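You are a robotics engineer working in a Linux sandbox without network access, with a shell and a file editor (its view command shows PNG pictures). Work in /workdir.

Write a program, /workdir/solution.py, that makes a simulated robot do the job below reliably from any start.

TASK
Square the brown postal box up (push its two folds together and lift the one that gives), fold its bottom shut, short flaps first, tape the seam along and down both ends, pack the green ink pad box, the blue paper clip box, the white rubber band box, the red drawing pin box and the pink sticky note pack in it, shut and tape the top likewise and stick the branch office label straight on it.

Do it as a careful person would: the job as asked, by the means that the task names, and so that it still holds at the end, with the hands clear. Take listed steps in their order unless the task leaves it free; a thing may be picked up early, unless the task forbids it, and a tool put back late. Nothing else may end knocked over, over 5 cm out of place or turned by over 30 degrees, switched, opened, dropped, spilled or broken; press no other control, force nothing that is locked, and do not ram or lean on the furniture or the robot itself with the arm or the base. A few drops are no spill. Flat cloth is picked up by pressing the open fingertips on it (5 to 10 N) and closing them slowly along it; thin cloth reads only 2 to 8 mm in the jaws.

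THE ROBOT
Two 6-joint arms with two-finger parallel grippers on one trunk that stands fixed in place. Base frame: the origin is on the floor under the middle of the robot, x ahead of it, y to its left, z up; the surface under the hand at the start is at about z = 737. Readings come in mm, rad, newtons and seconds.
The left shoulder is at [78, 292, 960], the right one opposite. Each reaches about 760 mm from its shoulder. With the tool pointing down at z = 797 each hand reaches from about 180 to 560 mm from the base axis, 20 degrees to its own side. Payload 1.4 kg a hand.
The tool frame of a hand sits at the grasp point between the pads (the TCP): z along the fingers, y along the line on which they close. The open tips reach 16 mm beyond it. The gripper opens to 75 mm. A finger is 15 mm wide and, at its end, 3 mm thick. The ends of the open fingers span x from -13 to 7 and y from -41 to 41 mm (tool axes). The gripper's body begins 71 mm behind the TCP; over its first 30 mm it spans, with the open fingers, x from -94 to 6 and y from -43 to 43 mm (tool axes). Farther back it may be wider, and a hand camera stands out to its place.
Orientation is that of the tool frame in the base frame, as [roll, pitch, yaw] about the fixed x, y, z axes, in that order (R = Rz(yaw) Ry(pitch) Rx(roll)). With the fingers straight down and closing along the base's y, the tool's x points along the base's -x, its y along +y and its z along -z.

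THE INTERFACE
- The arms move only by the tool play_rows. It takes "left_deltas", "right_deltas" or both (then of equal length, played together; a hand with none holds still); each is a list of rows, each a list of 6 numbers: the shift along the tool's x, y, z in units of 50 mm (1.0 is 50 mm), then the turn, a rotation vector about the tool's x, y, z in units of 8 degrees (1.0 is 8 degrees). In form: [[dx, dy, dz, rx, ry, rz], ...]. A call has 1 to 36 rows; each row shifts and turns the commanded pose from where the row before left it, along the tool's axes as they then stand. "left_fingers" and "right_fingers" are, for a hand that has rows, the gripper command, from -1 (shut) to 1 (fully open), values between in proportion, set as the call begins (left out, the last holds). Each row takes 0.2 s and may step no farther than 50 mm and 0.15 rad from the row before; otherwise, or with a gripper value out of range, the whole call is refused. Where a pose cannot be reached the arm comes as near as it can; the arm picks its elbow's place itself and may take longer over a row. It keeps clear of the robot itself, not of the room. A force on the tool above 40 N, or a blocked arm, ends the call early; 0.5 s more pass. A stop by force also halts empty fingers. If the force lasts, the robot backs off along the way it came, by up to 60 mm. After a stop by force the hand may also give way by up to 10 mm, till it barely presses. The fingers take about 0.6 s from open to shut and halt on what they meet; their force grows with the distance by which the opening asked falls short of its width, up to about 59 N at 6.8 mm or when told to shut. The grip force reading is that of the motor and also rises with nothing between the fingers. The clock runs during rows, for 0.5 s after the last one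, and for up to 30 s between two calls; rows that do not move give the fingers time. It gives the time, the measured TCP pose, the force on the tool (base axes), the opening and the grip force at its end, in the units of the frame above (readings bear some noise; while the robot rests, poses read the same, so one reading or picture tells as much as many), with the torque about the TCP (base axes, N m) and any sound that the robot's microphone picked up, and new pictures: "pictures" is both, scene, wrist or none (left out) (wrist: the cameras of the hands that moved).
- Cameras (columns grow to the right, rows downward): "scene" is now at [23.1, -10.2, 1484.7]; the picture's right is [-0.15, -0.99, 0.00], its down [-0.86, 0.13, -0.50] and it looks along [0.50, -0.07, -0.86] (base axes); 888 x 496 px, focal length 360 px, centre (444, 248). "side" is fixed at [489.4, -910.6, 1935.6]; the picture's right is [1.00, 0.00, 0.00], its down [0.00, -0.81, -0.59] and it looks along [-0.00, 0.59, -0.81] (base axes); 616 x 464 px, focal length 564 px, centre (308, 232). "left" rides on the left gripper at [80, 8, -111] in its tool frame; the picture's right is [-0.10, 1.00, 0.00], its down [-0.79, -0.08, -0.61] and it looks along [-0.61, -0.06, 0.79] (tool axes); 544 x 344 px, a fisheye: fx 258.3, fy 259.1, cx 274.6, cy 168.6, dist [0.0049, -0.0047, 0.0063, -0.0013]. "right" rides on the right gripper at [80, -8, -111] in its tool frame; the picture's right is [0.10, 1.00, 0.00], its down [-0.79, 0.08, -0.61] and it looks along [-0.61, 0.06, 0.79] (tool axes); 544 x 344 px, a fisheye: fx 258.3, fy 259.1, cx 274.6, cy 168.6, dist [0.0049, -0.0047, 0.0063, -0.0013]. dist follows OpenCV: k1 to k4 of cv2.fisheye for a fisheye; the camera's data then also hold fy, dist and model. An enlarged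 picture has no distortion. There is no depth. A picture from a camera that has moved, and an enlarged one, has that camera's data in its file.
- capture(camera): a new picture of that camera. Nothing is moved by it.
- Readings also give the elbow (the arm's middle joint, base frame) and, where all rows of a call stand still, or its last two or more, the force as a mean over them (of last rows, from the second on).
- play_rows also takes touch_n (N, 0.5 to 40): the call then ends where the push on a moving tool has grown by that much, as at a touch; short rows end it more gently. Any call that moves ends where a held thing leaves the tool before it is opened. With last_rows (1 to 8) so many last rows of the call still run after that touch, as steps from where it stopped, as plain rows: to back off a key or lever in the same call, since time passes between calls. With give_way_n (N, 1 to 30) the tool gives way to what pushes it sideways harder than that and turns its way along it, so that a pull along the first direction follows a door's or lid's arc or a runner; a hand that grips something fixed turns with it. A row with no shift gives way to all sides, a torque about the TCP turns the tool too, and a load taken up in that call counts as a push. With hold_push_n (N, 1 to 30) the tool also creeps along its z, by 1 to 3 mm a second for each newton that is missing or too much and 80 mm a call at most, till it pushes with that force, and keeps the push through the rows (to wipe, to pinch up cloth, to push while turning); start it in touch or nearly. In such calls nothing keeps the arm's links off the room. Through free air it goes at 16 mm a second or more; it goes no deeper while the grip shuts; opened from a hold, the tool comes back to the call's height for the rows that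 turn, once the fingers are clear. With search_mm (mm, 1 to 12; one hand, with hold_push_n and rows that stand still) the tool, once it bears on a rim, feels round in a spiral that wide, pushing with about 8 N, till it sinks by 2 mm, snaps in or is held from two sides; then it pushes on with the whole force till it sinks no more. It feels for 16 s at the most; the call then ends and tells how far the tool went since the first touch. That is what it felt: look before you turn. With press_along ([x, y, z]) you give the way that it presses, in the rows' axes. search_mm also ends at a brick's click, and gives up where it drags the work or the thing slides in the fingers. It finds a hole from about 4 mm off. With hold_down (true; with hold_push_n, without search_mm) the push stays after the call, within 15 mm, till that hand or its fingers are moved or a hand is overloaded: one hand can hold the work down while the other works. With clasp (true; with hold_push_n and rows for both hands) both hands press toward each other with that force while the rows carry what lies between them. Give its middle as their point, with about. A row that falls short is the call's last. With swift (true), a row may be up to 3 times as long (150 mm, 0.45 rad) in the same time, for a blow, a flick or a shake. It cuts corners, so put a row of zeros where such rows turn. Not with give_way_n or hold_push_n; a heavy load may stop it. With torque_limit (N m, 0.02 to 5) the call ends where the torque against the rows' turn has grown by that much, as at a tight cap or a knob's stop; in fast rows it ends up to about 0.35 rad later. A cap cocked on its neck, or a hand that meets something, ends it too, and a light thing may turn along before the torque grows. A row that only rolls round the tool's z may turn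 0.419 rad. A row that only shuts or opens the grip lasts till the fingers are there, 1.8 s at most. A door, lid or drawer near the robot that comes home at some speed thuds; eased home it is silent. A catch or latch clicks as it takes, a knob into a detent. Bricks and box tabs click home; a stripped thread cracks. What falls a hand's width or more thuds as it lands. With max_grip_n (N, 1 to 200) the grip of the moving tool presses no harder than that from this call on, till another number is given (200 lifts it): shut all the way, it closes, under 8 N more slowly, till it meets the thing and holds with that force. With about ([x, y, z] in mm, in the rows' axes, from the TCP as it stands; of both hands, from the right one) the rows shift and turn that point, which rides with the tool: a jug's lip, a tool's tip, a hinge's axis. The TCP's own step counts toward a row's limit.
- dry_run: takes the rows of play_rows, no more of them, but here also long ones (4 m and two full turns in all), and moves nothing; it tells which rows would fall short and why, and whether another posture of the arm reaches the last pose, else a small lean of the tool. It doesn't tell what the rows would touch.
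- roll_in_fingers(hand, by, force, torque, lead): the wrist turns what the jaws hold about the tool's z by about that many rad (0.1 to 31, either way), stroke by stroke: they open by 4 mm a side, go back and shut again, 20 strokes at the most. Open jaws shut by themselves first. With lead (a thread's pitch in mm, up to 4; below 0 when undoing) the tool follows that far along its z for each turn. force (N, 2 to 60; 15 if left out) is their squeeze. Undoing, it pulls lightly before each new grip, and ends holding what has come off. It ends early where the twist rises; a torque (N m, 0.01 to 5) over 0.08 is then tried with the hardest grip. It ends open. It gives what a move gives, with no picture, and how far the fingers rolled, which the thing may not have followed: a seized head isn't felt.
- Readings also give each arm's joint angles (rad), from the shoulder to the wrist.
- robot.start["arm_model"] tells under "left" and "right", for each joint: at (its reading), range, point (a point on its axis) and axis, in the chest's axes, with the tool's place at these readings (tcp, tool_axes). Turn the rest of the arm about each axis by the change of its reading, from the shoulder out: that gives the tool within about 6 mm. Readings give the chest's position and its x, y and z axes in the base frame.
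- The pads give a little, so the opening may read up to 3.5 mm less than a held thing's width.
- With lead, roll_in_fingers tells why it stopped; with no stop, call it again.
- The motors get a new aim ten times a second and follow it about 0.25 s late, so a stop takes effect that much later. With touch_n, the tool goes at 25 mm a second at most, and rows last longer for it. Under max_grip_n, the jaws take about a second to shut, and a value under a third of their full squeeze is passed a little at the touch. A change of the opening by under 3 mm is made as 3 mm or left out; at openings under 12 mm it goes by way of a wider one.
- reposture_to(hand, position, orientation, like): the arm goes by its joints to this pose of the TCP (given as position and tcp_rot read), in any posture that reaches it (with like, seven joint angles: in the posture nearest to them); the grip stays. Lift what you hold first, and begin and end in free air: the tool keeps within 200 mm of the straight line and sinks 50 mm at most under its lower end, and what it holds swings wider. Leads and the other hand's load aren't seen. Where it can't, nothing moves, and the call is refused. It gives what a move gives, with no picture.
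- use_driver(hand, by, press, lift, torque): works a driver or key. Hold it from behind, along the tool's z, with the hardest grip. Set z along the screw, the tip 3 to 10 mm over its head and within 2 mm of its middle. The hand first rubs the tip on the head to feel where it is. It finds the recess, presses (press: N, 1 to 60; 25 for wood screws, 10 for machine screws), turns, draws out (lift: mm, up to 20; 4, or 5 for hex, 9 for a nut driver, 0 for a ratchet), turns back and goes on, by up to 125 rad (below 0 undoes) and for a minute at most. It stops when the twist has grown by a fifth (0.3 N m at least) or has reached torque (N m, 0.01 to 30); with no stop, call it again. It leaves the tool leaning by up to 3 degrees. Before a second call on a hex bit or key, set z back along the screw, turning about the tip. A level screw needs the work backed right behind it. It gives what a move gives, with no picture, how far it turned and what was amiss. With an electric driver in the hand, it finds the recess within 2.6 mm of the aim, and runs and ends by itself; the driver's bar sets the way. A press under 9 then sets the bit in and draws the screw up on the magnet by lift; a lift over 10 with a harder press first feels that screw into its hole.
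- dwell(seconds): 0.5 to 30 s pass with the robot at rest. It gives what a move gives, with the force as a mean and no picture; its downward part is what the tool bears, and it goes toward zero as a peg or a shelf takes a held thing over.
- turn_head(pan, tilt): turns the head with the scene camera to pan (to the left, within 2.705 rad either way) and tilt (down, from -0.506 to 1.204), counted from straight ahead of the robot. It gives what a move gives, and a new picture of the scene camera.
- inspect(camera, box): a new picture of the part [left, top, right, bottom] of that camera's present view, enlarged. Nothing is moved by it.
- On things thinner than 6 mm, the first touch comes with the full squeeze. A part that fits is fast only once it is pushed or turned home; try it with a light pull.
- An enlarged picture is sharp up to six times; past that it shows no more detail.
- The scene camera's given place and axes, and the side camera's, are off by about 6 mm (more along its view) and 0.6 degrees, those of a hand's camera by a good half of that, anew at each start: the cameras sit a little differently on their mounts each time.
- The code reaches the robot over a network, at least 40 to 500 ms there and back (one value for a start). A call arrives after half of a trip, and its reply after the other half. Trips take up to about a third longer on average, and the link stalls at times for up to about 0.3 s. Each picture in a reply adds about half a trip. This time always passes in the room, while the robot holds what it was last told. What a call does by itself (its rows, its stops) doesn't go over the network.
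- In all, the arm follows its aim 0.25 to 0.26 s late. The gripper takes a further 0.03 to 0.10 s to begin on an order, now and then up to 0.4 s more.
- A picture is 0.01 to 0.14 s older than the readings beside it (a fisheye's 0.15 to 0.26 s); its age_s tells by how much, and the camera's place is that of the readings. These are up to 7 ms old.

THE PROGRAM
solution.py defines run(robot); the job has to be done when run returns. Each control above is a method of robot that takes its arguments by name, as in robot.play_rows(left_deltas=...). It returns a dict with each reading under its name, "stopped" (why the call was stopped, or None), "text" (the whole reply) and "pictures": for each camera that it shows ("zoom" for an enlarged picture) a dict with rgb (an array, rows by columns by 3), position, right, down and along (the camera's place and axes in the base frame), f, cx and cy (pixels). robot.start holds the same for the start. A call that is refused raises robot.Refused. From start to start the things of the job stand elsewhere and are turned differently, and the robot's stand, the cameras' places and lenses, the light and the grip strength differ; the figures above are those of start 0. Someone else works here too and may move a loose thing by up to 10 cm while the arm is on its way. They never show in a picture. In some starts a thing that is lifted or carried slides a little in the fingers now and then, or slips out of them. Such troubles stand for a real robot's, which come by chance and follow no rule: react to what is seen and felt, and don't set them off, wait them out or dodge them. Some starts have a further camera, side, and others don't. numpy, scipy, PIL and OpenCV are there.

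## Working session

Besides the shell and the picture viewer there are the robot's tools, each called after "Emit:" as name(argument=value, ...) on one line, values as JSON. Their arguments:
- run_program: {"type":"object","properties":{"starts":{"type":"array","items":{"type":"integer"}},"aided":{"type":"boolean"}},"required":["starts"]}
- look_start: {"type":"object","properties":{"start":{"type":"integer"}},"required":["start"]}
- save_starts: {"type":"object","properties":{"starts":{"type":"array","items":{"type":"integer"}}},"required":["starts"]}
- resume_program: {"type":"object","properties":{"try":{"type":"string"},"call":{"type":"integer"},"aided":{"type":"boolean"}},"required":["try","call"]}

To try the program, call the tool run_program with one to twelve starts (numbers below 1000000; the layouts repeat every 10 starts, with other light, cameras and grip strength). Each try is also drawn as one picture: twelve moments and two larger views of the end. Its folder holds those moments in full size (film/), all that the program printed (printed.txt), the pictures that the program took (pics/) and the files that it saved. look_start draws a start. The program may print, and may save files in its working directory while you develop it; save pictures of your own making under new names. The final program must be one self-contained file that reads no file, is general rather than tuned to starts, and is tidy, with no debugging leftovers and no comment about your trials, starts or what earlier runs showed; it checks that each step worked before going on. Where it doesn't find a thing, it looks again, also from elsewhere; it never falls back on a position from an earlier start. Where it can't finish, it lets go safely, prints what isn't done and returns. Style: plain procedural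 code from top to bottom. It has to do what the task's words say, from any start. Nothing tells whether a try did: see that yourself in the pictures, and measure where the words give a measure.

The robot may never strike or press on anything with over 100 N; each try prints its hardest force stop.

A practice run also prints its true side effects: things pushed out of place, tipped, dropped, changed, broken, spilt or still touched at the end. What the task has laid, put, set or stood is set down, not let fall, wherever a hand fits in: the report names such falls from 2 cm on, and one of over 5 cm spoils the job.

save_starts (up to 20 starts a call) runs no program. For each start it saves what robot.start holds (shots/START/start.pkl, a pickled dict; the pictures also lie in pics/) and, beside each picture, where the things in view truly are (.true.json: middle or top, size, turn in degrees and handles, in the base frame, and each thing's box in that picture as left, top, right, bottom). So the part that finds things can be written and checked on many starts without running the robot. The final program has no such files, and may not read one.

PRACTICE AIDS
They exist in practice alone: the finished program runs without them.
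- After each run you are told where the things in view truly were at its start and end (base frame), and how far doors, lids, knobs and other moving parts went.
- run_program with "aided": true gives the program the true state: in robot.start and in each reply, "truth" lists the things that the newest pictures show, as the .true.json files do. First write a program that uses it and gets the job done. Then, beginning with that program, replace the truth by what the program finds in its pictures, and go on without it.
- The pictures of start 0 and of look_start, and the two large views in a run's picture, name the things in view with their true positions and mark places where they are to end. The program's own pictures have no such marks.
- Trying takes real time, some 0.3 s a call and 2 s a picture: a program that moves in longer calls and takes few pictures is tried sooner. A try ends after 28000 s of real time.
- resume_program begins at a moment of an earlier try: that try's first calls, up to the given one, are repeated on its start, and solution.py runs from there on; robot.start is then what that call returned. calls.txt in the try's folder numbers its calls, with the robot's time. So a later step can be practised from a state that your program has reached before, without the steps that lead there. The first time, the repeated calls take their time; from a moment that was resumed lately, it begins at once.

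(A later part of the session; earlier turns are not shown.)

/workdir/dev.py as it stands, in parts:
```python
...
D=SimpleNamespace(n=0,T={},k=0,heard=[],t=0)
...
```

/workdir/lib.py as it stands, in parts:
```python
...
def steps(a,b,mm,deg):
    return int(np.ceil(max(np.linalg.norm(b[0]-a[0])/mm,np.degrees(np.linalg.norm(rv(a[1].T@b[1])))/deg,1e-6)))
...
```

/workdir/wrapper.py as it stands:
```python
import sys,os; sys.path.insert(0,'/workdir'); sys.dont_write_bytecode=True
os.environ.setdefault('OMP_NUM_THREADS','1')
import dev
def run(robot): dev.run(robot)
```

View /workdir/runs/137_start204/film.png

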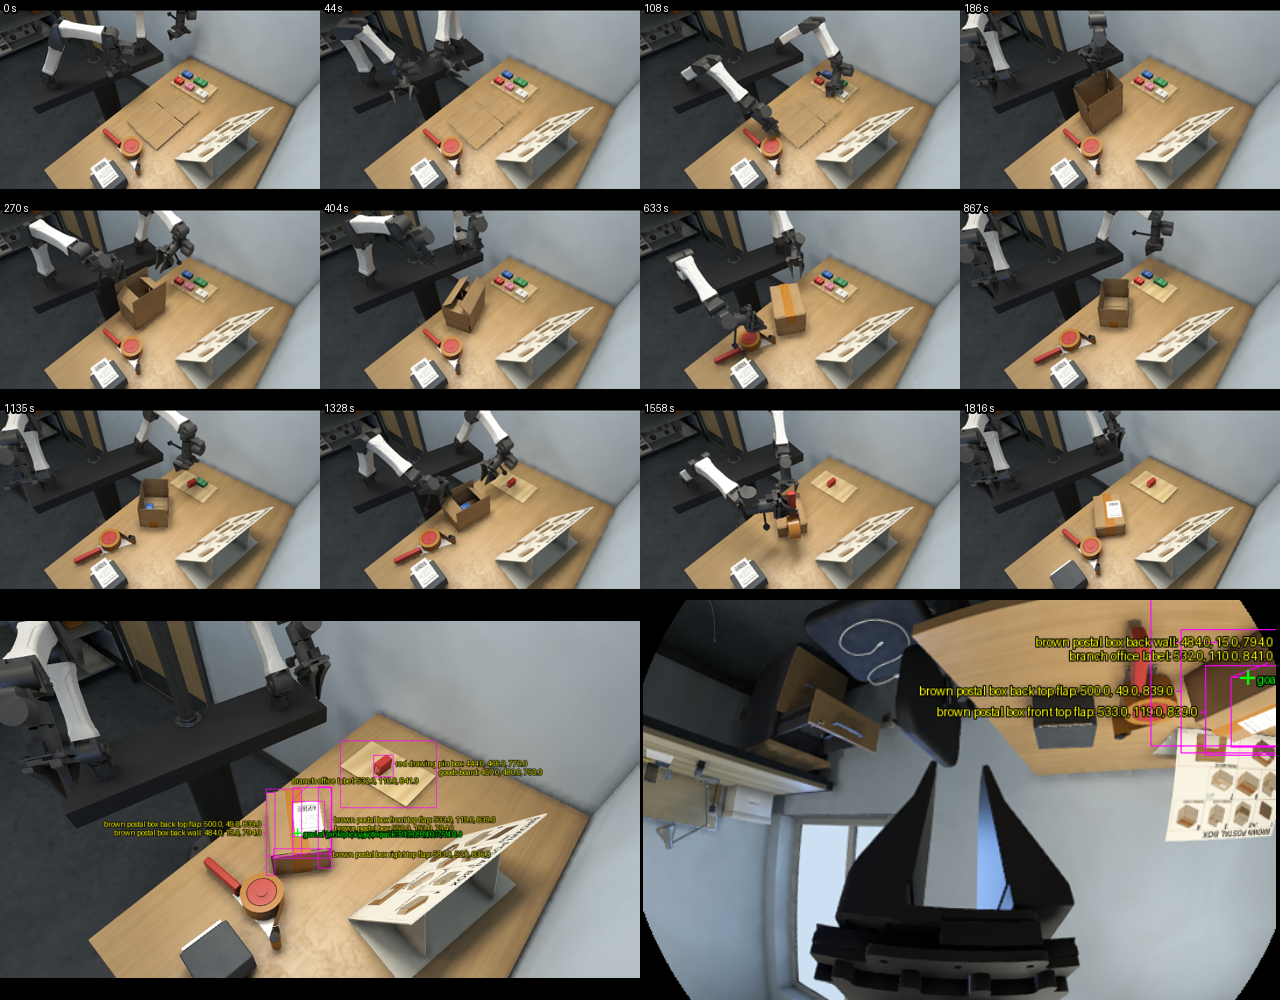

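```bash
cd /workdir && cat src/55_things.py src/50_fit.py
```

```text
# ---------------------------------------------------------------- finding the things

def block(x, y, length, width, bottom, top):
    """The top and the sides of an upright block."""
    lid = vec(x, y, top) + np.array([(-1, -1, 0), (1, -1, 0), (1, 1, 0), (-1, 1, 0)]) * vec(length, width, 0) / 2
    drop = (top - bottom) * Z
    return [lid] + [np.array([a, b, b - drop, a - drop]) for a, b in zip(lid, np.roll(lid, 1, 0)) if top > bottom]


def circle(centre, radius):
    return centre + 1.02 * radius * level(np.arange(0, 360, 30))


def rim(line):
    """A closed line, as thin faces."""
    after = np.roll(line, 1, -2)
    return np.stack([line, after, after + 0.01, line + 0.01], -2)


def ring(centre, radius):
    return list(rim(circle(centre, radius)))


# A thing in its own frame: its tint, the patches that have this tint, its faces and the blocks that it fills.
# A tint is log(red / green) and log(blue / green) less those of the table's wood.
Thing = namedtuple("Thing", "name tint patches faces blocks")
RED, WHITE = (0.72, 0.24), (-0.18, 0.28)


def packet(name, tint, length, width, height):
    faces = block(0, 0, length, width, 0, height)
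    return Thing(name, tint, faces[:1], faces, [(0, 0, length, width, 0, height)])


GREEN_BOX = packet("green ink pad box", (-0.8, -0.08), 84, 52, 22)
BLUE_BOX = packet("blue paper clip box", (-0.52, 0.76), 72, 46, 26)
WHITE_BOX = packet("white rubber band box", WHITE, 70, 48, 30)
RED_BOX = packet("red drawing pin box", RED, 60, 44, 28)
PINK_PACK = packet("pink sticky note pack", (0.27, 0.46), 52, 40, 32)
GOODS = (GREEN_BOX, BLUE_BOX, WHITE_BOX, RED_BOX, PINK_PACK)
BOARD_HEIGHT = 8
HUB, HANDLE = vec(36.5, 8.5, 54), (-93.5, -17.7, 120, 20, 12, 46)
GUN = Thing("tape gun", RED, [circle(HUB, 36), block(*HANDLE)[0]], block(*HANDLE) + ring(HUB, 36) + ring(HUB, 54),
            [HANDLE, *[(36.5, 8.5, *size, 0, 56) for size in ((106, 50), (86, 86), (50, 106))], (115, -35, 76, 54, 0, 56)])
LABEL_HEIGHT, FEEDER = 75, (26, 0, 118, 120, 0, 76)
STICKY_END = (-52, 0, 60, 126, 50, 92)  # with a wide berth, since it clings to whatever grazes it
LABEL_FACES = block(0, 0, 114, 76, LABEL_HEIGHT, LABEL_HEIGHT)
LABEL = Thing("branch office label", WHITE, LABEL_FACES, LABEL_FACES, [FEEDER, STICKY_END])


RIGID, WALLS, FLAPS = np.zeros(5), vec(1, 0, 0, 0, 0), vec(0, 1, 1, 1, 1)
SPRUNG_BACK = np.r_[[np.inf] * 5, 58, 58, 96, 96]  # no flap stays folded any farther by itself


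def carton(lying, lower_flaps, taped=False):
    """The postal box's shape, long side along y. Its values: the walls' angle, then the near, far, right and left upper flaps'."""
    def faces(values):
        shear, near, far, right, left = values.T[..., None]
        slant = 150 * (sin(shear) * X - cos(shear) * Y)
        first = 110 * Y - (75 * X + 0 * slant if lying else slant / 2)
        corners = [first, first - 220 * Y, first - 220 * Y + slant, first + slant]
        quads = []
        for a, b, rim, upper_flap in zip(corners, corners[1:] + corners[:1], (45.5, 41.5) * 2, (near, right, far, left)):
            run = unit(b - a)
            inward = np.cross(Z, run)
            a, b = a - 2.5 * inward, b - 2.5 * inward
            quads.append((a - rim * Z, b - rim * Z, b + rim * Z, a + rim * Z))
            for up, angle in ((Z, upper_flap), (-Z, lower_flaps)):
                flap = 76 * (cos(angle) * up + sin(angle) * inward)
                hinge = a + rim * up + 2.5 * run, b + rim * up - 2.5 * run
                quads.append((*hinge, hinge[1] + flap, hinge[0] + flap))
        if taped:
            quads.append([corner + 0 * slant for corner in block(0, 0, 48, 226, 47.3, 47.3)[0]])
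        quads = np.array(quads).transpose(2, 0, 1, 3)
        return quads @ turn(Y, 90) + 78.5 * Z if lying else quads + (47.3 if lower_flaps else 121.5) * Z
    return faces


def spot_on(place, point):
    """A point of a thing's own frame in the base frame; a place is x, y, z and yaw."""
    return place[:3] + point @ turn(Z, place[3]).T


def aim_on(place, aim):
    """An aim of a thing's own frame in the base frame."""
    c, s = cos(place[3]), sin(place[3])
    R = np.array([(c, -s, 0), (s, c, 0), (0, 0, 1)])
    return Aim(place[:3] + R @ aim.p, R @ aim.R, R @ aim.force, aim.at, aim.gap)


def paths_on(place, paths):
    return {hand: [aim_on(place, aim) for aim in aims] for hand, aims in paths.items()}


def solids_of(blocks, place):
    return [Solid(spot_on(place, vec(x, y, (bottom + top) / 2)), turn(Z, place[3]), vec(length, width, top - bottom) / 2)
            for x, y, length, width, bottom, top in blocks]


def note(thing, place):
    S.place[thing.name], S.solids[thing.name] = place, solids_of(thing.blocks, place)


def extent(box):
    """The least and the greatest corner of the postal box, in its own frame."""
    corners = carton(box.lying, box.lower_flaps)(box.angles[None]).reshape(-1, 3)
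    return corners.min(0), corners.max(0)


def shut(box):
    """Whether the long upper flaps stay down, which they do only when taped."""
    return min(box.angles[1:3]) > 70


def box_solid(box):
    low, high = extent(box)
    return solids_of([(*(low + high)[:2] / 2, *(high - low)[:2], low[2], high[2])], box.place)[0]


def note_box(**changes):
    """Record the postal box's place, stance or angles, and the room that it now takes."""
    vars(S.box).update(changes)
    S.solids["box"] = [box_solid(S.box)]


def behind_box(view, points):
    """Which points the postal box hides, if its place is known."""
    if "box" not in S.solids:
        return np.zeros(points.shape[:-1], bool)
    return hidden(view, points, placed(carton(S.box.lying, S.box.lower_flaps)(S.box.angles[None]), S.box.place[None])[0])


def tints(view):
    """Each pixel's tint and, third, its brightness, all against the wood and card in the picture."""
    tone = cv2.transform(np.log(cv2.blur(view.rgb, (3, 3)) + np.float32(10)), np.array([(1, -1, 0), (0, -1, 1), [1 / 3] * 3]))
    wood = (abs(tone[..., 0] - 0.2) < 0.13) & (abs(tone[..., 1] + 0.33) < 0.18)
    return tone - (np.median(tone[wood], 0) if wood.any() else np.float32([0.19, -0.32, 4.85]))


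def likeness(view, tint):
    """How much each pixel looks like a tint, from 0 to 1."""
    tone = tints(view)
    if tint == WHITE:
        return np.exp(-(norm(tone[..., :2] - tint) / 0.13) ** 2) * np.clip(3 * tone[..., 2] + 0.7, 0, 1)
    strength = np.clip(tone[..., :2] @ tint / dot(vec(*tint), tint), 0.65, 1.4)
    return np.exp(-(norm(tone[..., :2] - strength[..., None] * tint) / 0.16) ** 2)


def best_views(views, point, count):
    """The views that show most of what is round a point, and largest."""
    def worth(view):
        pixels = project(view, circle(point, 35)[None])
        shown = sample(np.float32(~arm_mask(view)), pixels) * ~behind_box(view, circle(point, 35))
        return shown.mean() ** 3 * cv2.contourArea(np.float32(pixels[0])) ** 0.5
    chosen = sorted(views, key=worth)[-count:]
    return [view for view in chosen if worth(view) >= 0.15 * worth(chosen[-1])]


def find(thing, views, near, reach, rise=3):
    """The place of a thing within reach of a point on its ground, or None if the pictures do not show it."""
    cell = max(2, reach // 170)
    steps = np.arange(-reach - 170, reach + 170, cell)
    grid = near + steps[:, None, None] * Y + steps[:, None] * X
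    raised = grid + np.mean([patch[0, 2] for patch in thing.patches]) * Z
    votes = seen = 0
    for view in views:
        shown = ~arm_mask(view)
        laid = sample(np.float32(np.dstack([likeness(view, thing.tint) * shown, shown])), project(view, raised))
        steepness = unit(view.p - raised)[..., 2] ** 2 * ~behind_box(view, raised)
        votes, seen = votes + laid[..., 0] * steepness, seen + laid[..., 1] * steepness
    votes = np.float32(votes / (seen + 0.05))
    best, guess = 0.25, None
    for yaw in range(-180, 180, 6) if thing is GUN else range(-90, 90, 6):
        inside = np.zeros((170 // cell * 2 + 1,) * 2, np.float32)
        for patch in thing.patches:
            cv2.fillConvexPoly(inside, np.int32((patch @ turn(Z, -yaw))[:, :2] / cell + len(inside) / 2), 1)
        around = cv2.dilate(inside, np.ones((12 // cell * 2 + 1,) * 2)) - inside
        match = cv2.filter2D(votes, -1, inside / inside.sum() - around / around.sum()) * (norm(grid - near) <= reach)
        if match.max() > best:
            best, guess = match.max(), np.r_[grid.reshape(-1, 3)[match.argmax()], yaw]
    if guess is None:
        return None
    chosen = best_views(views, spot_on(guess, thing.patches[0].mean(0)), 5)
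    guesses = [guess] + [guess + (0, 0, 0, 90)] * (thing in GOODS)  # its colour hardly tells which way a squat good lies
    fits = [fit(chosen, lambda values: np.array([thing.faces]), guess, vec(5 + rise, 5 + rise, rise, 7), 300) for guess in guesses]
    place, _, quality = max(fits, key=lambda result: result.support)
    if thing is LABEL:  # which end overhangs is told by how it lay before
        before = S.place.get(LABEL.name, np.zeros(4))[3]
        place[3] = before + wrap(place[3] - before, 180)
    print("   find", thing.name[:5], place, "m %.2f q %.2f" % (best, quality)) if rise < 10 or best < .45 or quality < .25 else None  # DEV
    return place if quality > max(0.12, 0.075 / best) else None


def look_at(points, reach, attempt=0, swings=None):
    """Pictures of a point for each hand in points, swung outward round it by one of its swings; further attempts give others."""
    aims = {hand: [S.arm[hand].aim if S.arm[hand].load else resting(hand)] for hand in HANDS if hand not in points}

    def plan(hand, dip, swing, roll, back):
        heading = azimuth(points[hand] - SHOULDER[hand]) + (0, 25, -25)[attempt % 3] + SIDE[hand] * swing
        return rate({**aims, hand: [looking_at(points[hand], reach + back + 40 * attempt, heading, dip, heading + 180 + SIDE[hand] * roll)]})
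    for hand in points:
        choices = by_preference((66, 58, 50, 42, 34, 26), (swings or {}).get(hand, (0, -15, 15, -30, 30)), (0, -30, 30), (0, 40, 80))
        aims = feasible(easiest((plan(hand, *choice) for choice in choices), enough=15)).paths
    return look_from({hand: aims[hand][0] for hand in points})


def look_for(thing, hand):
    """Find a thing anew near where it was last seen, from several sides if need be."""
    last = S.place[thing.name]
    for attempt in range(3):
        views = look_at({hand: last[:3] + 40 * Z}, 290, attempt) + [close_up("scene", last[:3], 240)]
        place = find(thing, views, last[:3], 130 + 60 * attempt)
        if place is not None and norm(place - last) > 20:  # it may have left the board, so its height is taken anew
            views += look_at({hand: place[:3] + 40 * Z}, 250, 1 + attempt % 2)
            place = find(thing, views, np.r_[place[:2], S.table + BOARD_HEIGHT / 2 * (thing in GOODS)], 30, rise=6)
        if place is not None:
            return note(thing, place)
    raise Failed(f"the {thing.name} was not found")


def fit_box(views, leeway, reach=110, spin=30):
    """Fit the postal box to the pictures, as it is noted or in another stance that it may have taken; leeway is that of its angles."""
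    fits = [(fit(views, carton(box.lying, box.lower_flaps, shut(box)), np.r_[box.place[:2], S.table, box.place[3], box.angles],
                 np.r_[reach, reach, 3, spin, leeway], int(reach * spin * 2), SPRUNG_BACK), box) for box in (S.box, *S.stances)]
    (values, _, quality), box = max(fits, key=lambda pair: pair[0].support)
    print("   box", values[[0, 1, 3, 4, 5, 6, 7, 8]].round().astype(int), "moved", (values[:4] - S.box.place)[[0, 1, 3]].round().astype(int), "q %.2f" % quality, "OTHER" * (box is not S.box), end=" ")  # DEV
    if quality > 0.13:
        note_box(place=vec(*values[:2], S.table, values[3]), angles=values[4:], lying=box.lying, lower_flaps=box.lower_flaps)
        S.stances = []
    return quality > 0.13


def look_at_box(leeway=RIGID, hands=HANDS):
    """Find the postal box anew, from several sides if need be, unless it has only just been seen."""
    if S.box_seen is S.reply:
        return
    for attempt in range(3):
        middle = S.solids["box"][0].centre
        views = look_at({hand: middle for hand in hands}, 380, (attempt + S.setbacks // 2) % 3)
        reach = 110 + (30 + 15 * S.setbacks) * attempt
        if fit_box(views + [close_up("scene", middle, 130 + reach)], leeway, reach, 30 + 20 * attempt):
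            S.box_seen = S.reply
            return
    raise Failed("the postal box was not found as it should stand")


def card_solid(points):
    """The leaning instruction card, from the spots that stand high over the table."""
    points = points[(points[:, 2] > S.table + 90) & (points[:, 0] > 450)]
    if len(points) < 20:
        return S.solids["card"]
    trios = np.random.default_rng(0).choice(points, (300, 3))
    normals = unit(np.cross(trios[:, 1] - trios[:, 0], trios[:, 2] - trios[:, 0]) + 1e-6)
    on_plane = abs(dot(points - trios[:, :1], normals[:, None])) < 6
    points = points[on_plane[on_plane.sum(1).argmax()]]
    R = axes(np.linalg.svd(points - points.mean(0))[2][2], Z)
    low, high = (points @ R).min(0) - vec(130, 30, 3), (points @ R).max(0) + vec(30, 30, 3)
    face = Solid(R @ (low + high) / 2, R, (high - low) / 2)
    back = R[:, 2] * np.sign(R[0, 2])
    return [face._replace(centre=face.centre + 60 * back, half=face.half + 60 * Z)]


def survey():
    """Look round with both hands, on further attempts from a little elsewhere; calibrate, and find everything on the table."""
    views = []
    for angles in SURVEY:
        poses = {hand: posture(hand, angles + S.random.uniform(-4, 4, 6) * min(S.setbacks, 1)) for hand in HANDS}
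        views += look_from({hand: Aim(pose.p, pose.R, at=NIL) for hand, pose in poses.items()})
        if angles[1] < 0:  # with the arms drawn back, the scene camera sees most
            views += [close_up("scene", WORK_AREA + side * Y, 300) for side in (-250, 250)]
    S.views = views  # DEV
    take_stock(views, calibrate(views))


def take_stock(views, points):
    """Find the table, the things of the job and what stands round them in the survey's pictures."""
    low = points[abs(points[:, 2] - WORK_AREA[2] - 10) < 60, 2]
    ground = np.r_[WORK_AREA[:2], np.percentile(low, 7) - BOARD_HEIGHT]
    for thing in (GREEN_BOX, BLUE_BOX, PINK_PACK, RED_BOX, WHITE_BOX, GUN, LABEL):
        known = [S.place[good.name][:3] for good in GOODS if good.name in S.place]
        near, reach = (np.mean(known, 0), 220) if known and thing in GOODS else (ground + BOARD_HEIGHT * Z * (thing in GOODS), 680)
        place = find(thing, views, near, reach, rise=12)
        if place is None:
            raise Failed(f"the {thing.name} was not found")
        note(thing, place)
    S.table = np.median([S.place[good.name][2] - BOARD_HEIGHT for good in GOODS] + 2 * [S.place[GUN.name][2], S.place[LABEL.name][2]])
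    S.solids["card"] = card_solid(points)
    board = note_board()
    S.box = SimpleNamespace(place=vec(*(0.6 * board + 0.4 * S.place[GUN.name])[:3], 0), lying=True, lower_flaps=0, angles=2 * WALLS)
    if not fit_box(best_views(views, S.box.place[:3] - 75 * Y, 5), RIGID, 200, 45):
        raise Failed("the flat postal box was not found")
    note_homes()


def note_board():
    """Note the board, in whose middle the goods stand, and the room's wall, which may be not far beyond it. Returns the board's place."""
    yaw = np.median([S.place[good.name][3] for good in GOODS])
    corners = np.vstack([spot_on(S.place[good.name], good.faces[0]) for good in GOODS]) @ turn(Z, yaw)
    board = np.r_[(turn(Z, yaw) @ (corners.min(0) + corners.max(0)) / 2)[:2], S.table, yaw]
    S.solids["board"] = solids_of([(0, 0, 270, 180, -50, BOARD_HEIGHT)], board)
    S.solids["wall"] = solids_of([(0, 400, 2000, 400, -500, 1000)], board)
    return board


def note_homes():
    S.home = np.r_[spot_on(S.box.place, -75 * Y), S.box.place[3]]
    S.gun_home, S.gun_rest, S.gun_taken = S.place[GUN.name], S.place[GUN.name], False
    # What lies on the table shows how far it reaches at least.
    feet = [spot_on(S.box.place, carton(True, 0)(S.box.angles[None]).reshape(-1, 3))]
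    feet += [spot_on(S.place[thing.name], np.vstack(thing.faces)) for thing in GOODS + (GUN, LABEL)]
    feet += [card.centre + side * card.R[:, 1] for card in S.solids["card"] for side in (-120, 120)]
    S.table_top = cv2.convexHull(np.float32(np.vstack(feet)[:, :2]))
# ---------------------------------------------------------------- fitting shapes to the edges in pictures

DIRECTIONS = 12
SPREADS = (7, 3, 0)  # pixels by which an edge may be missed, from the rough search to the fine one


def arm_mask(view):
    """Which pixels show an arm, or nothing."""
    if view.mask is not None:
        return view.mask
    height, width = view.rgb.shape[:2]
    rays = sight(view, np.mgrid[2:width:4, 2:height:4].T - 0.5) @ view.R.T
    mask = np.zeros(rays.shape[:2], bool)
    for hand, (centres, radii) in zip(HANDS, view.covers):
        if hand == view.camera:
            centres = (centres - view.meant.p) @ view.meant.R @ view.tool.R.T + view.tool.p
        reach = norm(centres[0] - view.p)
        apart = reach > radii + 25
        mask |= (rays @ unit(centres[0, apart] - view.p).T > np.sqrt(1 - ((radii + 3) / reach)[apart] ** 2)).any(-1)
    rim = cv2.dilate(cv2.erode((view.rgb.max(-1) < 4).astype(np.uint8), np.ones((5, 5))), np.ones((15, 15)))
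    view.mask = (cv2.resize(mask.astype(np.uint8), (width, height)) | rim) > 0
    return view.mask


def edge_maps(view):
    """For each spread and direction, how much each pixel speaks for an edge (above 0) or against one, in ten-thousandths."""
    tone = cv2.GaussianBlur(np.log(view.rgb + np.float32(15)), (0, 0), 1.1)
    slope = {order: cv2.Sobel(tone, -1, *order, scale=sum(order) / 8) for order in ((1, 0), (0, 1), (2, 0), (1, 1), (0, 2))}
    steps = []
    for angle in np.arange(DIRECTIONS) * 180 / DIRECTIONS:
        c, s, (v, u) = float(cos(angle)), float(sin(angle)), np.mgrid[-5:6, -5:6]
        streak = np.exp(-(u * c + v * s) ** 2 / 30 - (v * c - u * s) ** 2 / 0.5)
        step = cv2.filter2D(slope[0, 1] * c - slope[1, 0] * s, -1, streak)
        line = cv2.filter2D(slope[0, 2] * c * c - slope[1, 1] * 2 * c * s + slope[2, 0] * s * s, -1, streak)
        steps.append(np.sqrt(cv2.transform(step * step + 2.5 * line * line, np.ones((1, 3)))))
    peak = cv2.dilate(np.max(steps, 0), np.ones((5, 5))) + 1e-6
    shown = ~arm_mask(view)
    grain = 2 * np.percentile(peak[shown], 35) if shown.any() else 1
    clear = (np.array(steps) / peak) ** 3 * peak**2 / (peak**2 + grain**2) * shown
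    maps = []
    for spread in SPREADS:
        disc = cv2.getStructuringElement(cv2.MORPH_ELLIPSE, (spread + 1 + spread % 2,) * 2)
        layers = np.array([cv2.GaussianBlur(cv2.dilate(layer, disc), (0, 0), 0.5 + spread / 3) for layer in clear])
        maps.append(np.int16((layers - cv2.blur(layers.mean(0), (31, 31)) - 0.1) * shown * 1e4))
    return maps


def placed(faces, values):
    """Shapes set down at the x, y, z and yaw that begin each row of values."""
    turns = turn(Z, values[:, 3:4]).transpose(0, 2, 1)
    return (faces.reshape(len(faces), -1, 3) @ turns + values[:, None, :3]).reshape(len(values), *faces.shape[1:])


def hidden(view, points, faces):
    """Which points lie behind one of the rectangular faces."""
    sides = faces[:, [1, 3]] - faces[:, :1]
    normal = unit(np.cross(sides[:, 0], sides[:, 1]))
    rays = unit(points - view.p)[..., None, :]
    depth = dot(faces[:, 0] - view.p, normal) / (dot(rays, normal) + 1e-9)
    shares = dot((view.p + rays * depth[..., None] - faces[:, 0])[..., None, :], sides) / dot(sides, sides)
    return ((abs(shares - 0.5) < 0.52).all(-1) & (depth > 0) & (depth < norm(points - view.p)[..., None] - 8)).any(-1)


def edge_support(views, maps, shape, around, count):
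    """A measure of how well the edges of a shape, as far as they show at the values around, lie on the pictures' edges."""
    shares = ((np.arange(count) + 0.5) / count)[:, None]

    def edges(values):
        faces = placed(shape(values[:, 4:]), values)
        return faces, faces.reshape(len(faces), -1, 1, 3), (np.roll(faces, 1, 2) - faces).reshape(len(faces), -1, 1, 3)

    faces, starts, runs = edges(around[None])
    points = (starts + runs * shares)[0]
    weights = [~hidden(view, points, faces[0]) * norm(runs[0]) for view in views]

    def support(values):
        _, starts, runs = edges(values)
        total = seen = 0
        for view, layers, weight in zip(views, maps, weights):
            used = weight.any(1)
            pixels = project(view, starts[:, used] + runs[:, used] * shares)
            layer = np.round(azimuth(np.gradient(pixels, axis=2)) * DIRECTIONS / 180) % DIRECTIONS
            inside = (pixels[..., 1] > 0) & (pixels[..., 1] < layers.shape[1] - 1)
            pixels[..., 1] += layer * layers.shape[1]
            marks = sample(layers.reshape(-1, layers.shape[2]), pixels.reshape(len(values), -1, 2)) * inside.reshape(len(values), -1)
            total, seen = total + marks @ weight[used].ravel() / 1e4, seen + (marks != 0) @ weight[used].ravel()
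        return total / count, total / (seen + 100 * count)

    return support


# The support is summed over all edges that should show, and the quality is its mean.
Fit = namedtuple("Fit", "values support quality")


def fit(views, shape, guess, leeway, tries=6000, most=np.inf):
    """The values (x, y, z, yaw, then the shape's own) within guess +- leeway and below most that fit best, and how well they fit."""
    random, most = np.random.default_rng(0), np.clip(most, guess, guess + leeway)
    maps = list(zip(*[edge_maps(view) for view in views]))
    stride = np.minimum(leeway / 2, np.r_[6, 6, 4, 3, [8] * (len(guess) - 4)])
    pool = guess + random.uniform(-leeway, most - guess, (tries, len(guess))) * random.choice([0.15, 0.4, 1, 1], (tries, 1))
    support = edge_support(views, maps[0], shape, guess, 4)
    pool = pool[np.argsort(-np.concatenate([support(part)[0] for part in np.array_split(pool, 1 + tries // 500)]))]
    results = []
    while len(pool) and len(results) < 6:
        values, sway = pool[0], stride
        pool = pool[(abs(pool - values) > 2 * stride + 1)[:, leeway > 0][:, :4].any(1)]
        for spread in (0, 1, 2):
            support = edge_support(views, maps[spread], shape, values, 5 + 2 * spread)
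            for index in 4 + np.flatnonzero((leeway[4:] > 40) & (spread > 0)):  # hinged parts are swept one by one
                trials = np.tile(values, (50, 1))
                trials[1:, index] = np.linspace(guess[index] - leeway[index], most[index], 49)
                values = trials[support(trials)[0].argmax()]
            for _ in range(4):
                trials = np.clip(values + sway * random.normal(size=(70, len(guess))), guess - leeway, most)
                elite = trials[np.argsort(-support(trials)[0])[:8]]
                values, sway = elite.mean(0), (sway + elite.std(0)) / 2
        results.append(Fit(values, *np.ravel(support(values[None]))))
    return max(results, key=lambda result: result.support)
```

```bash
cd /workdir && cat src/45_survey.py src/40_camera.py; cat off.py wv.py
```

```text
# ---------------------------------------------------------------- calibrating the arms and cameras

# Joint angles from which either hand sees the table, varied enough to tell the errors of all joints apart.
SURVEY = [(21, 33, 61, 76, 81, 3), (32, 36, 77, 79, 123, 56), (6, 29, 80, 71, 109, 94), (7, 13, 131, 0, 61, 103),
          (-24, 14, 135, 17, 26, 83), (12, -48, 150, 32, 83, 80), (-10, 13, 88, 69, 98, 14), (27, 29, 92, 45, 66, -60),
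          (15, 0, 131, 13, 63, -103), (60, 2, 153, 8, 150, -103), (45, 20, 127, 43, 142, -80), (5, 16, 85, 71, 88, -30)]
WORK_AREA = vec(480, 0, 750)


def landmarks(view, centre, up, half_up, half_across):
    """Distinct spots of a picture laid out on a plane: their places on it, their pixels and their descriptors."""
    points = centre + np.arange(-half_up, half_up)[:, None, None] * up + np.arange(-half_across, half_across)[:, None] * Y
    grey = sample(cv2.cvtColor(view.rgb, cv2.COLOR_RGB2GRAY), project(view, points))
    sift = cv2.SIFT_create(1200, contrastThreshold=0.012, edgeThreshold=8)
    spots = sift.detect(grey, cv2.erode((grey > 0).astype(np.uint8), np.ones((9, 9))))
    spots = list({spot.pt: spot for spot in spots if spot.size < 30}.values())
    for spot in spots:
        spot.angle = 0
    spots, descriptors = sift.compute(grey, spots)
    flat = np.array([spot.pt for spot in spots]).reshape(-1, 2)
    places = points[0, 0] + flat @ np.array([Y, up])
    return SimpleNamespace(flat=flat, places=places, pixels=project(view, places), looks=descriptors)


def squared_gaps(a, b):
    return dot(a, a)[:, None] + dot(b, b) - 2 * a @ b.T


def matches(a, b):
    """Index pairs of the landmarks that two pictures share."""
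    if min(len(a.flat), len(b.flat)) < 12:
        return []
    unlike = np.where(squared_gaps(a.flat, b.flat) < 170**2, squared_gaps(a.looks, b.looks), 1e9)
    nearest, two = unlike.argmin(1), np.partition(unlike, 1, axis=1)
    mutual = unlike.argmin(0)[nearest] == np.arange(len(nearest))
    mine = np.flatnonzero(mutual & (two[:, 0] < np.minimum(0.6 * two[:, 1], 220**2)))
    agree = cv2.findFundamentalMat(a.flat[mine], b.flat[nearest[mine]], cv2.FM_RANSAC, 1.5, 0.999)[1] if len(mine) >= 15 else None
    return [(i, nearest[i]) for i in mine[agree[:, 0] > 0]] if agree is not None and agree.sum() >= 13 else []


def tracks(views):
    """Spots seen in three pictures or more; for each sighting the spot's number, the view's, the pixel and a rough place."""
    spots = []
    for plane in ((WORK_AREA + 60 * X, X, 360, 660), (vec(780, 100, 870), unit(vec(0.4, 0, 1)), 240, 540)):
        found = [landmarks(view, *plane) for view in views]
        groups = {}
        for a, b in itertools.combinations(range(len(views)), 2):
            for i, j in matches(found[a], found[b]):
                joined = groups.get((a, i), frozenset([(a, i)])) | groups.get((b, j), frozenset([(b, j)]))
                if len({view for view, _ in joined}) == len(joined):
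                    groups.update(dict.fromkeys(joined, joined))
        spots += [[(view, found[view].pixels[i], found[view].places[i]) for view, i in group]
                  for group in set(groups.values()) if len(group) >= 3]
    if len(spots) < 40:
        raise Failed("too little of the table was seen to calibrate the arms")
    return [np.array(column) for column in zip(*[(spot, *seen) for spot, track in enumerate(spots) for seen in track])]


def view_slopes(view):
    """How a view's place (mm) and bearing (degrees) change with each of its errors."""
    if view.camera not in HANDS:
        return np.eye(6, 18, 6)
    tool = view.tool
    joints = np.hstack([np.radians(np.cross(tool.axes, view.p - tool.pivots)), tool.axes]).T
    tilts = np.hstack([np.radians(np.cross(np.eye(3), view.p - tool.pivots[0])), np.eye(3)]).T
    return np.hstack([joints, np.kron(np.eye(2), tool.R), np.eye(6, 3), tilts])


def calibrate(views):
    """Bundle adjustment: find the errors with which all pictures agree. Returns the spots that were seen."""
    spot, index, pixels, places = tracks(views)
    rays = np.array([sight(views[i], pixel) for i, pixel in zip(index, pixels)])
    count = len(views)
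    # The unknowns are the errors of the two arms and the scene camera, then a little joint noise for each picture.
    owners = np.eye(3)[[(HANDS + ("scene",)).index(view.camera) for view in views]]
    errors_of = np.hstack([np.kron(owners, np.eye(18)), np.kron(np.eye(count), np.eye(18, 6))]).reshape(count, 18, -1)
    usual = np.r_[np.ravel([USUAL_ERROR, USUAL_ERROR, NO_ERROR]), np.zeros(6 * count)]
    stiffness = 1 / np.r_[np.ravel([ERROR_SPREAD, ERROR_SPREAD, 2 * ERROR_SPREAD]), np.full(6 * count, 0.03)] ** 2
    unknowns = usual.copy()

    def per_spot(values):
        return np.add.reduceat(values, np.flatnonzero(np.diff(spot, prepend=-1)))

    points = per_spot(places) / np.bincount(spot)[:, None]
    for step in range(18):
        for view, error in zip(views, errors_of @ unknowns):
            place_view(view, error.reshape(3, 6))
        offset = points[spot] - np.array([view.p for view in views])[index]
        seen = np.einsum("nij,nj->ni", np.array([view.R for view in views])[index], rays)
        miss = unit(offset) - seen
        trust = (norm(offset) > 60) / (1 + (norm(miss) / max(0.004, 0.1 * 0.6**step)) ** 2) ** (1 + (step > 7))
        weight = np.sqrt(trust)[:, None, None] / 0.002
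        by_point = weight * (np.eye(3) - unit(offset)[:, :, None] * unit(offset)[:, None]) / norm(offset)[:, None, None]
        by_view = np.zeros((len(spot), 3, count, 6))
        by_view[np.arange(len(spot)), :, index] = np.dstack([-by_point, weight * np.radians(np.cross(np.eye(3), seen[:, None]))])
        rows = np.dstack([by_view.reshape(len(spot), 3, -1), weight * miss[..., None]])
        looseness = np.linalg.inv(per_spot(by_point @ by_point) + 1e-5 * np.eye(3))
        follow = looseness @ per_spot(by_point @ rows)
        rows = (rows - by_point @ follow[spot]).reshape(-1, 6 * count + 1)
        normal = rows.T @ rows
        slopes = np.vstack([view_slopes(view) @ own for view, own in zip(views, errors_of)])
        change = -np.linalg.solve(slopes.T @ normal[:-1, :-1] @ slopes + np.diag(stiffness),
                                  slopes.T @ normal[:-1, -1] + stiffness * (unknowns - usual)) * (step > 0)
        unknowns += change
        points -= np.clip(follow @ np.r_[slopes @ change, 1], -60, 60)
    if np.median(norm(miss)) > 0.004:
        raise Failed("the pictures do not agree, so the arms are not calibrated")
    S.arm["left"].error, S.arm["right"].error, S.scene_error = unknowns[:54].reshape(3, 3, 6)
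    for hand in HANDS:
        take_over(hand)
    S.fit = SimpleNamespace(miss=norm(miss), index=index)  # DEV
    return points[(per_spot(trust) > 0.6 * np.bincount(spot)) & (np.trace(looseness, axis1=1, axis2=2) < 25)]
# ---------------------------------------------------------------- pictures

CAMERA_SEAT = vec(80, 0, -111)


def view_of(picture, camera):
    """A picture with its lens and its place as read; a hand's picture also keeps the arm's posture."""
    view = SimpleNamespace(camera=camera, rgb=picture["rgb"], mask=None, centre=vec(picture["cx"], picture["cy"]),
                           focal=vec(picture["f"], picture.get("fy", picture["f"])),
                           bend=picture["dist"] if picture.get("model") == "fisheye" else None)
    view.seat = vec(*picture["position"]), axes(vec(*picture["along"]), vec(*picture["right"]))
    view.covers = [cover(hand, S.arm[hand].q[None], load=NOTHING) for hand in HANDS]
    if camera in HANDS:
        arm, (p, R) = S.arm[camera], read_pose(camera)
        view.seat = (view.seat[0] - p) @ R, R.T @ view.seat[1]
        view.meant, q = posture(camera, arm.q), read_joints(camera)
        view.q = q + sag(camera, q, arm.heading, torques(view.meant, arm.aim.p, arm.aim.force) + load_torques(camera, view.meant))
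    place_view(view, S.arm[camera].error if camera in HANDS else S.scene_error)
    return view


def place_view(view, error):
    """Work out where a picture was truly taken from."""
    p, R = view.seat[0] + error[1, :3], turn(error[1, 3:]) @ view.seat[1]
    if view.camera in HANDS:
        view.tool = posture(view.camera, view.q + error[0], error)
        p, R = view.tool.p + view.tool.R @ p, view.tool.R @ R
    view.p, view.R = p, R


def fisheye_stretch(view, angle):
    return 1 + sum(k * angle ** (2 * i + 2) for i, k in enumerate(view.bend))


def project(view, points):
    """The pixels at which points show."""
    local = (points - view.p) @ view.R
    if view.bend is None:
        scale = 1 / np.maximum(local[..., 2], 1e-3)
    else:
        aside = norm(local[..., :2]) + 1e-9
        angle = np.minimum(np.arctan2(aside, local[..., 2]), 1.7)
        scale = angle * fisheye_stretch(view, angle) / aside
    return view.centre + view.focal * local[..., :2] * scale[..., None]


def sight(view, pixels):
    """The unit rays through pixels, in the camera's own axes."""
    flat = (pixels - view.centre) / view.focal
    depth = np.ones(flat.shape[:-1])
    if view.bend is not None:
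        angle = radius = norm(flat) + 1e-9
        for _ in range(4):
            angle = radius / fisheye_stretch(view, angle)
        depth = radius / np.tan(angle)
    return unit(np.concatenate([flat, depth[..., None]], -1))


def sample(image, pixels):
    """The image's values at a two-dimensional array of pixels."""
    return cv2.remap(image, pixels.clip(-9, 9999).astype(np.float32), None, cv2.INTER_LINEAR)


def close_up(camera, point, radius):
    """A new, enlarged picture of what lies round a point."""
    whole = S.view[camera]
    size = vec(*whole.rgb.shape[1::-1])
    half = size / 2 * min(1, 2 * whole.focal[0] * radius / norm(point - whole.p) / size[1])
    middle = np.clip(project(whole, point), half, size - half)
    reply = S.robot.inspect(camera=camera, box=[int(value) for value in np.r_[middle - half, middle + half]])
    return view_of(reply["pictures"]["zoom"], camera)


def looking_at(point, reach, heading, dip, roll):
    """The aim that shows a point clear of the fingers, seen along a heading and dip, the camera on the side roll."""
    ray = cos(dip) * level(heading) - sin(dip) * Z
    return Aim(point - reach * ray, axes(ray, level(roll)) @ turn(Y, 20), at=CAMERA_SEAT)


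def resting(hand):
    pose = posture(hand, vec(-8 - 8 * SIDE[hand], -35, 125, 50, 90, 0))
    return Aim(pose.p, pose.R, at=NIL)


def look_from(goals, pace=1.0):
    """Take the hands to these aims, an idle one out of the way, and return their pictures from there."""
    travel({**{hand: resting(hand) for hand in HANDS if not S.arm[hand].load}, **goals}, 4, pace, pictures="wrist")
    for hand in goals:
        S.view[hand] = view_of(S.reply["pictures"][hand], hand)
    return [S.view[hand] for hand in goals]
"""offline helpers"""
import sys,glob,os;sys.path.insert(0,'/workdir')
from dev import *
import dev,job
def load(run,i=-1):
    fs=sorted(glob.glob(f'/workdir/runs/{run}/state_*.pkl'));f=fs[-1] if i<0 else [f for f in fs if f'state_{i:02d}' in f][0]
    d,s,k=pickle.load(open(f,'rb'));vars(S).clear();vars(D).update(d);vars(S).update(s);[vars(v).setdefault('mask',None) for v in vars(S).get('views',[])];return k
def sheet(ims,cols,name='a',w=None):
    ims=[cv2.resize(i,(w,int(i.shape[0]*w/i.shape[1])),interpolation=cv2.INTER_AREA) if w else i for i in ims]
    H=max(i.shape[0] for i in ims);W=max(i.shape[1] for i in ims);M=np.zeros((H*-(-len(ims)//cols),W*cols,3),np.uint8)
    for k,i in enumerate(ims): M[k//cols*H:k//cols*H+i.shape[0],k%cols*W:k%cols*W+i.shape[1]]=i if i.ndim==3 else i[...,None]
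    Image.fromarray(M).save(f'/workdir/v/{name}.png')
def patch_views():
    V=S.views
    for i,v in enumerate(V):
        if hasattr(v,'covers'): continue
        k=(i if v.camera!='scene' else 10)//2*2;v.covers=[cover(h,V[k+j].q[None]) for j,h in enumerate(HANDS)]
        if v.camera!='scene': v.meant=posture(v.camera,v.q)
def draw(v,shape,values,im=None,col=(0,255,255),crop=0):
    im=v.rgb.copy() if im is None else im;F=placed(shape(values[None,4:]),values[None])[0]
    P=F.reshape(-1,1,3)+(np.roll(F,1,1)-F).reshape(-1,1,3)*np.linspace(0,1,12)[:,None];u=project(v,P)[~hidden(v,P,F)]
    for p in u.round().astype(int): cv2.circle(im,tuple(map(int,p)),0 if v.bend is not None else 1,col,-1)
    if crop:
        c=(u.max(0)+u.min(0))/2;s=crop/(np.ptp(u,axis=0).max()*1.25+10);im=cv2.warpAffine(im,np.c_[np.eye(2)*s,crop/2-c*s],(crop,crop))
    return im
"""wrist views from saved pictures, with the nominal camera seat"""
from off import *
import json
S.arm={h:SimpleNamespace(error=NO_ERROR,load=None,gap=0,heading=np.zeros(6),q=vec(SIDE[h]*60,0,90,60,90,0)) for h in HANDS}
tool=posture('right',S.arm['right'].q);job.feel=lambda h,at=None:tool
def wv(f,j=None):
    j=json.load(open(j or f[:-3]+'json'))
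    return SimpleNamespace(camera='right',rgb=np.array(Image.open(f))[...,:3],mask=None,centre=vec(j['cx'],j['cy']),focal=vec(j['f'],j['fy']),bend=j['dist'],covers=[cover(h,S.arm[h].q[None]) for h in HANDS],meant=tool,tool=tool,p=tool.p+tool.R@vec(80,-8,-111),R=tool.R@axes(vec(-.61,.06,.79),vec(.1,1,0)))
R='runs/132_start'
F=[R+f'{n}/pics/{k}_right.png' for n,k in((186,171),(186,433),(185,201),(185,243),(185,526),(187,219),(188,190),(189,179),(190,175),(191,197),(193,179),(193,180))]
V=[wv(f) for f in F]+[wv(f'runs/{n}_start193/peek_right.png',F[-1][:-3]+'json') for n in(133,134,135)]
```

```bash
cd /workdir && cp wrapper.py solution.py && cat > exp.py <<'EOF'
from dev import *
def setup(steps):
    D.patience=2
    return steps[:3]
EOF
ls runs/137_start204/pics | grep png | awk 'NR>=150 && NR<=330' | tr '\n' ' '; grep -n "" runs/137_start204/calls.txt | awk '$2>860 && $2<1200' | cut -d: -f2 | awk '{printf "%s:%s:%s ",$1,$2,substr($4,1,1)}'
```

```text
272_left.png 272_right.png 273_zoom.png 274_left.png 274_right.png 288_left.png 288_right.png 289_zoom.png 290_left.png 290_right.png 291_zoom.png 292_left.png 292_right.png 308_left.png 308_right.png 309_zoom.png 310_left.png 310_right.png 311_zoom.png 312_left.png 312_right.png 322_left.png 322_right.png 323_zoom.png 324_left.png 324_right.png 326_zoom.png 327_left.png 327_right.png 328_zoom.png 329_left.png 329_right.png 342_left.png 342_right.png 343_zoom.png 344_left.png 344_right.png 345_zoom.png 346_left.png 346_right.png 358_left.png 358_right.png 359_zoom.png 360_left.png 360_right.png 361_zoom.png 362_left.png 362_right.png 363_zoom.png 364_left.png 364_right.png 365_zoom.png 366_left.png 366_right.png 367_zoom.png 368_left.png 368_right.png 369_zoom.png 370_left.png 370_right.png 372_zoom.png 375_left.png 375_right.png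 376_zoom.png 377_left.png 377_right.png 378_zoom.png 379_left.png 379_right.png 380_zoom.png 381_left.png 381_right.png 382_zoom.png 383_left.png 383_right.png 384_zoom.png 385_left.png 385_right.png 386_zoom.png 387_left.png 387_right.png 388_zoom.png 391_left.png 391_right.png 393_zoom.png 394_left.png 394_right.png 395_zoom.png 396_left.png 396_right.png 397_zoom.png 398_left.png 398_right.png 399_zoom.png 400_left.png 400_right.png 401_zoom.png 402_left.png 402_right.png 403_zoom.png 404_left.png 404_right.png 405_zoom.png 408_left.png 408_right.png 409_zoom.png 410_left.png 410_right.png 411_zoom.png 412_left.png 412_right.png 414_zoom.png 415_left.png 415_right.png 416_zoom.png 417_left.png 417_right.png 418_zoom.png 419_left.png 419_right.png 420_zoom.png 421_left.png 421_right.png 422_zoom.png 425_left.png 425_right.png 426_zoom.png 427_left.png 427_right.png 428_zoom.png 429_left.png 429_right.png 430_zoom.png 431_left.png 431_right.png 432_zoom.png 433_left.png 433_right.png 434_zoom.png 436_left.png 436_right.png 437_zoom.png 438_left.png 438_right.png 439_zoom.png 442_left.png 442_right.png 443_zoom.png 444_left.png 444_right.png 445_zoom.png 446_left.png 446_right.png 447_zoom.png 448_left.png 448_right.png 449_zoom.png 450_left.png 450_right.png 451_zoom.png 452_left.png 452_right.png 453_zoom.png 454_left.png 454_right.png 455_zoom.png 456_left.png 456_right.png 458_zoom.png 459_left.png 459_right.png 460_zoom.png 461_left.png 461_right.png 462_zoom.png 463_left.png 463_right.png 476_left.png 476_right.png 477_zoom.png 478_left.png 279:861.6:p 280:862.1:i 281:867.5:p 282:867.9:i 283:871.8:p 284:872.2:i 285:876.6:p 286:879.0:p 287:880.1:p 288:882.9:p 289:884.6:p 290:888.2:p 291:891.5:p 292:892.6:p 293:893.7:p 294:894.9:p 295:897.4:p 296:898.7:p 297:902.5:p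 298:905.3:p 299:905.7:i 300:910.5:p 301:910.9:i 302:915.1:p 303:917.5:p 304:918.7:p 305:919.8:p 306:920.9:p 307:923.6:p 308:925.4:p 309:927.6:p 310:928.5:r 311:929.7:p 312:930.8:p 313:933.8:p 314:934.2:i 315:938.5:p 316:938.9:i 317:944.7:p 318:945.1:i 319:950.4:p 320:950.8:i 321:955.5:p 322:955.9:i 323:962.0:p 324:962.4:i 325:967.8:p 326:968.2:i 327:971.9:p 328:973.0:p 329:977.1:p 330:977.5:i 331:982.2:p 332:982.6:i 333:988.8:p 334:989.2:i 335:994.7:p 336:995.1:i 337:999.9:p 338:1000.4:i 339:1006.6:p 340:1007.1:i 341:1012.6:p 342:1013.0:i 343:1016.3:p 344:1017.9:p 345:1021.9:p 346:1022.3:i 347:1026.8:p 348:1027.3:i 349:1033.2:p 350:1033.6:i 351:1039.1:p 352:1039.5:i 353:1044.0:p 354:1044.4:i 355:1050.5:p 356:1050.9:i 357:1056.3:p 358:1056.7:i 359:1060.0:p 360:1061.1:p 361:1066.0:p 362:1066.4:i 363:1071.9:p 364:1072.4:i 365:1078.3:p 366:1078.7:i 367:1084.2:p 368:1084.6:i 369:1089.2:p 370:1089.7:i 371:1095.6:p 372:1096.0:i 373:1101.3:p 374:1101.8:i 375:1105.0:p 376:1106.2:p 377:1111.0:p 378:1111.5:i 379:1117.0:p 380:1117.5:i 381:1123.6:p 382:1124.0:i 383:1129.4:p 384:1129.8:i 385:1134.7:p 386:1135.1:i 387:1141.2:p 388:1141.7:i 389:1147.2:p 390:1147.6:i 391:1151.3:p 392:1152.5:p 393:1155.9:p 394:1156.3:i 395:1160.7:p 396:1161.1:i 397:1167.1:p 398:1167.5:i 399:1173.6:p 400:1174.1:i 401:1179.7:p 402:1180.1:i 403:1184.5:p 404:1184.9:i 405:1191.0:p 406:1191.4:i 407:1197.3:p 408:1197.8:i 
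```

Emit:
run_program(starts=[206], aided=true)

```text
start 206: the program ran to its end; ended at 160 s after 57 calls; force stops 1, the hardest at 40 N; side effects: none; picture: runs/138_start206/film.png
truly, at the start (base frame, mm): green ink pad box middle [482.0, 236.0, 759.0], turned 87.0 degrees; brown postal box inside top [413.0, 27.0, 819.0], turned -87.0 degrees; blue paper clip box middle [592.0, 231.0, 761.0], turned 87.0 degrees; white rubber band box middle [418.0, 329.0, 763.0], turned 87.0 degrees; red drawing pin box middle [600.0, 321.0, 762.0], turned 87.0 degrees; pink sticky note pack middle [512.0, 325.0, 764.0], turned 87.0 degrees; branch office label middle [492.0, -503.0, 816.0], turned -90.0 degrees; brown postal box back bottom flap middle [377.0, -125.0, 751.0], turned to 0.0 degrees (shut 90.0, open 0.0); brown postal box right bottom flap middle [383.0, -160.0, 745.0], turned to -0.0 degrees (shut 90.0, open 0.0); brown postal box back wall middle [461.0, -120.0, 751.0], turned to 178.0 degrees (shut 90.0, open 0.0); brown postal box front bottom flap middle [369.0, 25.0, 742.0], turned to 0.0 degrees (shut 90.0, open 0.0); brown postal box right wall middle [463.0, -156.0, 745.0], turned to 2.0 degrees (shut 90.0, open 0.0); brown postal box left bottom flap middle [371.0, 60.0, 749.0], turned to 0.0 degrees (shut 90.0, open 0.0); brown postal box left wall middle [451.0, 64.0, 749.0], turned to 2.0 degrees (shut 90.0, open 0.0); brown postal box back top flap middle [545.0, -116.0, 751.0], turned to 0.0 degrees (shut 90.0, open 0.0); brown postal box right top flap middle [543.0, -151.0, 745.0], turned to -0.0 degrees (shut 90.0, open 0.0)
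truly, at the end (base frame, mm): brown postal box middle [351.0, 0.0, 862.0], turned -87.0 degrees; green ink pad box middle [482.0, 236.0, 759.0], turned 87.0 degrees; brown postal box inside top [428.0, 4.0, 901.0], turned -87.0 degrees; blue paper clip box middle [592.0, 231.0, 761.0], turned 87.0 degrees; white rubber band box middle [418.0, 329.0, 763.0], turned 87.0 degrees; red drawing pin box middle [600.0, 321.0, 762.0], turned 87.0 degrees; pink sticky note pack middle [512.0, 325.0, 764.0], turned 87.0 degrees; branch office label middle [492.0, -503.0, 816.0], turned -90.0 degrees; brown postal box front bottom flap middle [351.0, 0.0, 946.0], turned to 0.1 degrees (shut 90.0, open 0.0); brown postal box left bottom flap middle [423.0, 106.0, 942.0], turned to 0.0 degrees (shut 90.0, open 0.0); brown postal box right bottom flap middle [432.0, -118.0, 942.0], turned to -0.0 degrees (shut 90.0, open 0.0); brown postal box back bottom flap middle [503.0, -13.0, 946.0], turned to 1.4 degrees (shut 90.0, open 0.0); brown postal box right wall middle [432.0, -118.0, 862.0], turned to 82.2 degrees (shut 90.0, open 0.0); brown postal box left wall middle [423.0, 106.0, 862.0], turned to 82.2 degrees (shut 90.0, open 0.0); brown postal box back wall middle [504.0, -13.0, 862.0], turned to 97.8 degrees (shut 90.0, open 0.0); brown postal box front top flap middle [352.0, 0.0, 778.0], turned to 1.4 degrees (shut 90.0, open 0.0)
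truly, parts that move: brown postal box back bottom flap turns from 90 (shut) to 0 (open) degrees: 0 at the start, -13.6 to 1.4 on the way, 1.4 at the end; brown postal box right bottom flap turns from 90 (shut) to 0 (open) degrees: -0 at the start, -0 to -0 on the way, -0 at the end; brown postal box back wall turns from 90 (shut) to 0 (open) degrees: 178 at the start, 45 to 178 on the way, 97.8 at the end; brown postal box front bottom flap turns from 90 (shut) to 0 (open) degrees: 0 at the start, 0 to 0.1 on the way, 0.1 at the end; brown postal box right wall turns from 90 (shut) to 0 (open) degrees: 2 at the start, 2 to 135 on the way, 82.2 at the end; brown postal box left bottom flap turns from 90 (shut) to 0 (open) degrees: 0 at the start, 0 to 0 on the way, 0 at the end; brown postal box left wall turns from 90 (shut) to 0 (open) degrees: 2 at the start, 2 to 135 on the way, 82.2 at the end; brown postal box back top flap turns from 90 (shut) to 0 (open) degrees: 0 at the start, -0.1 to 0 on the way, -0.1 at the end
```

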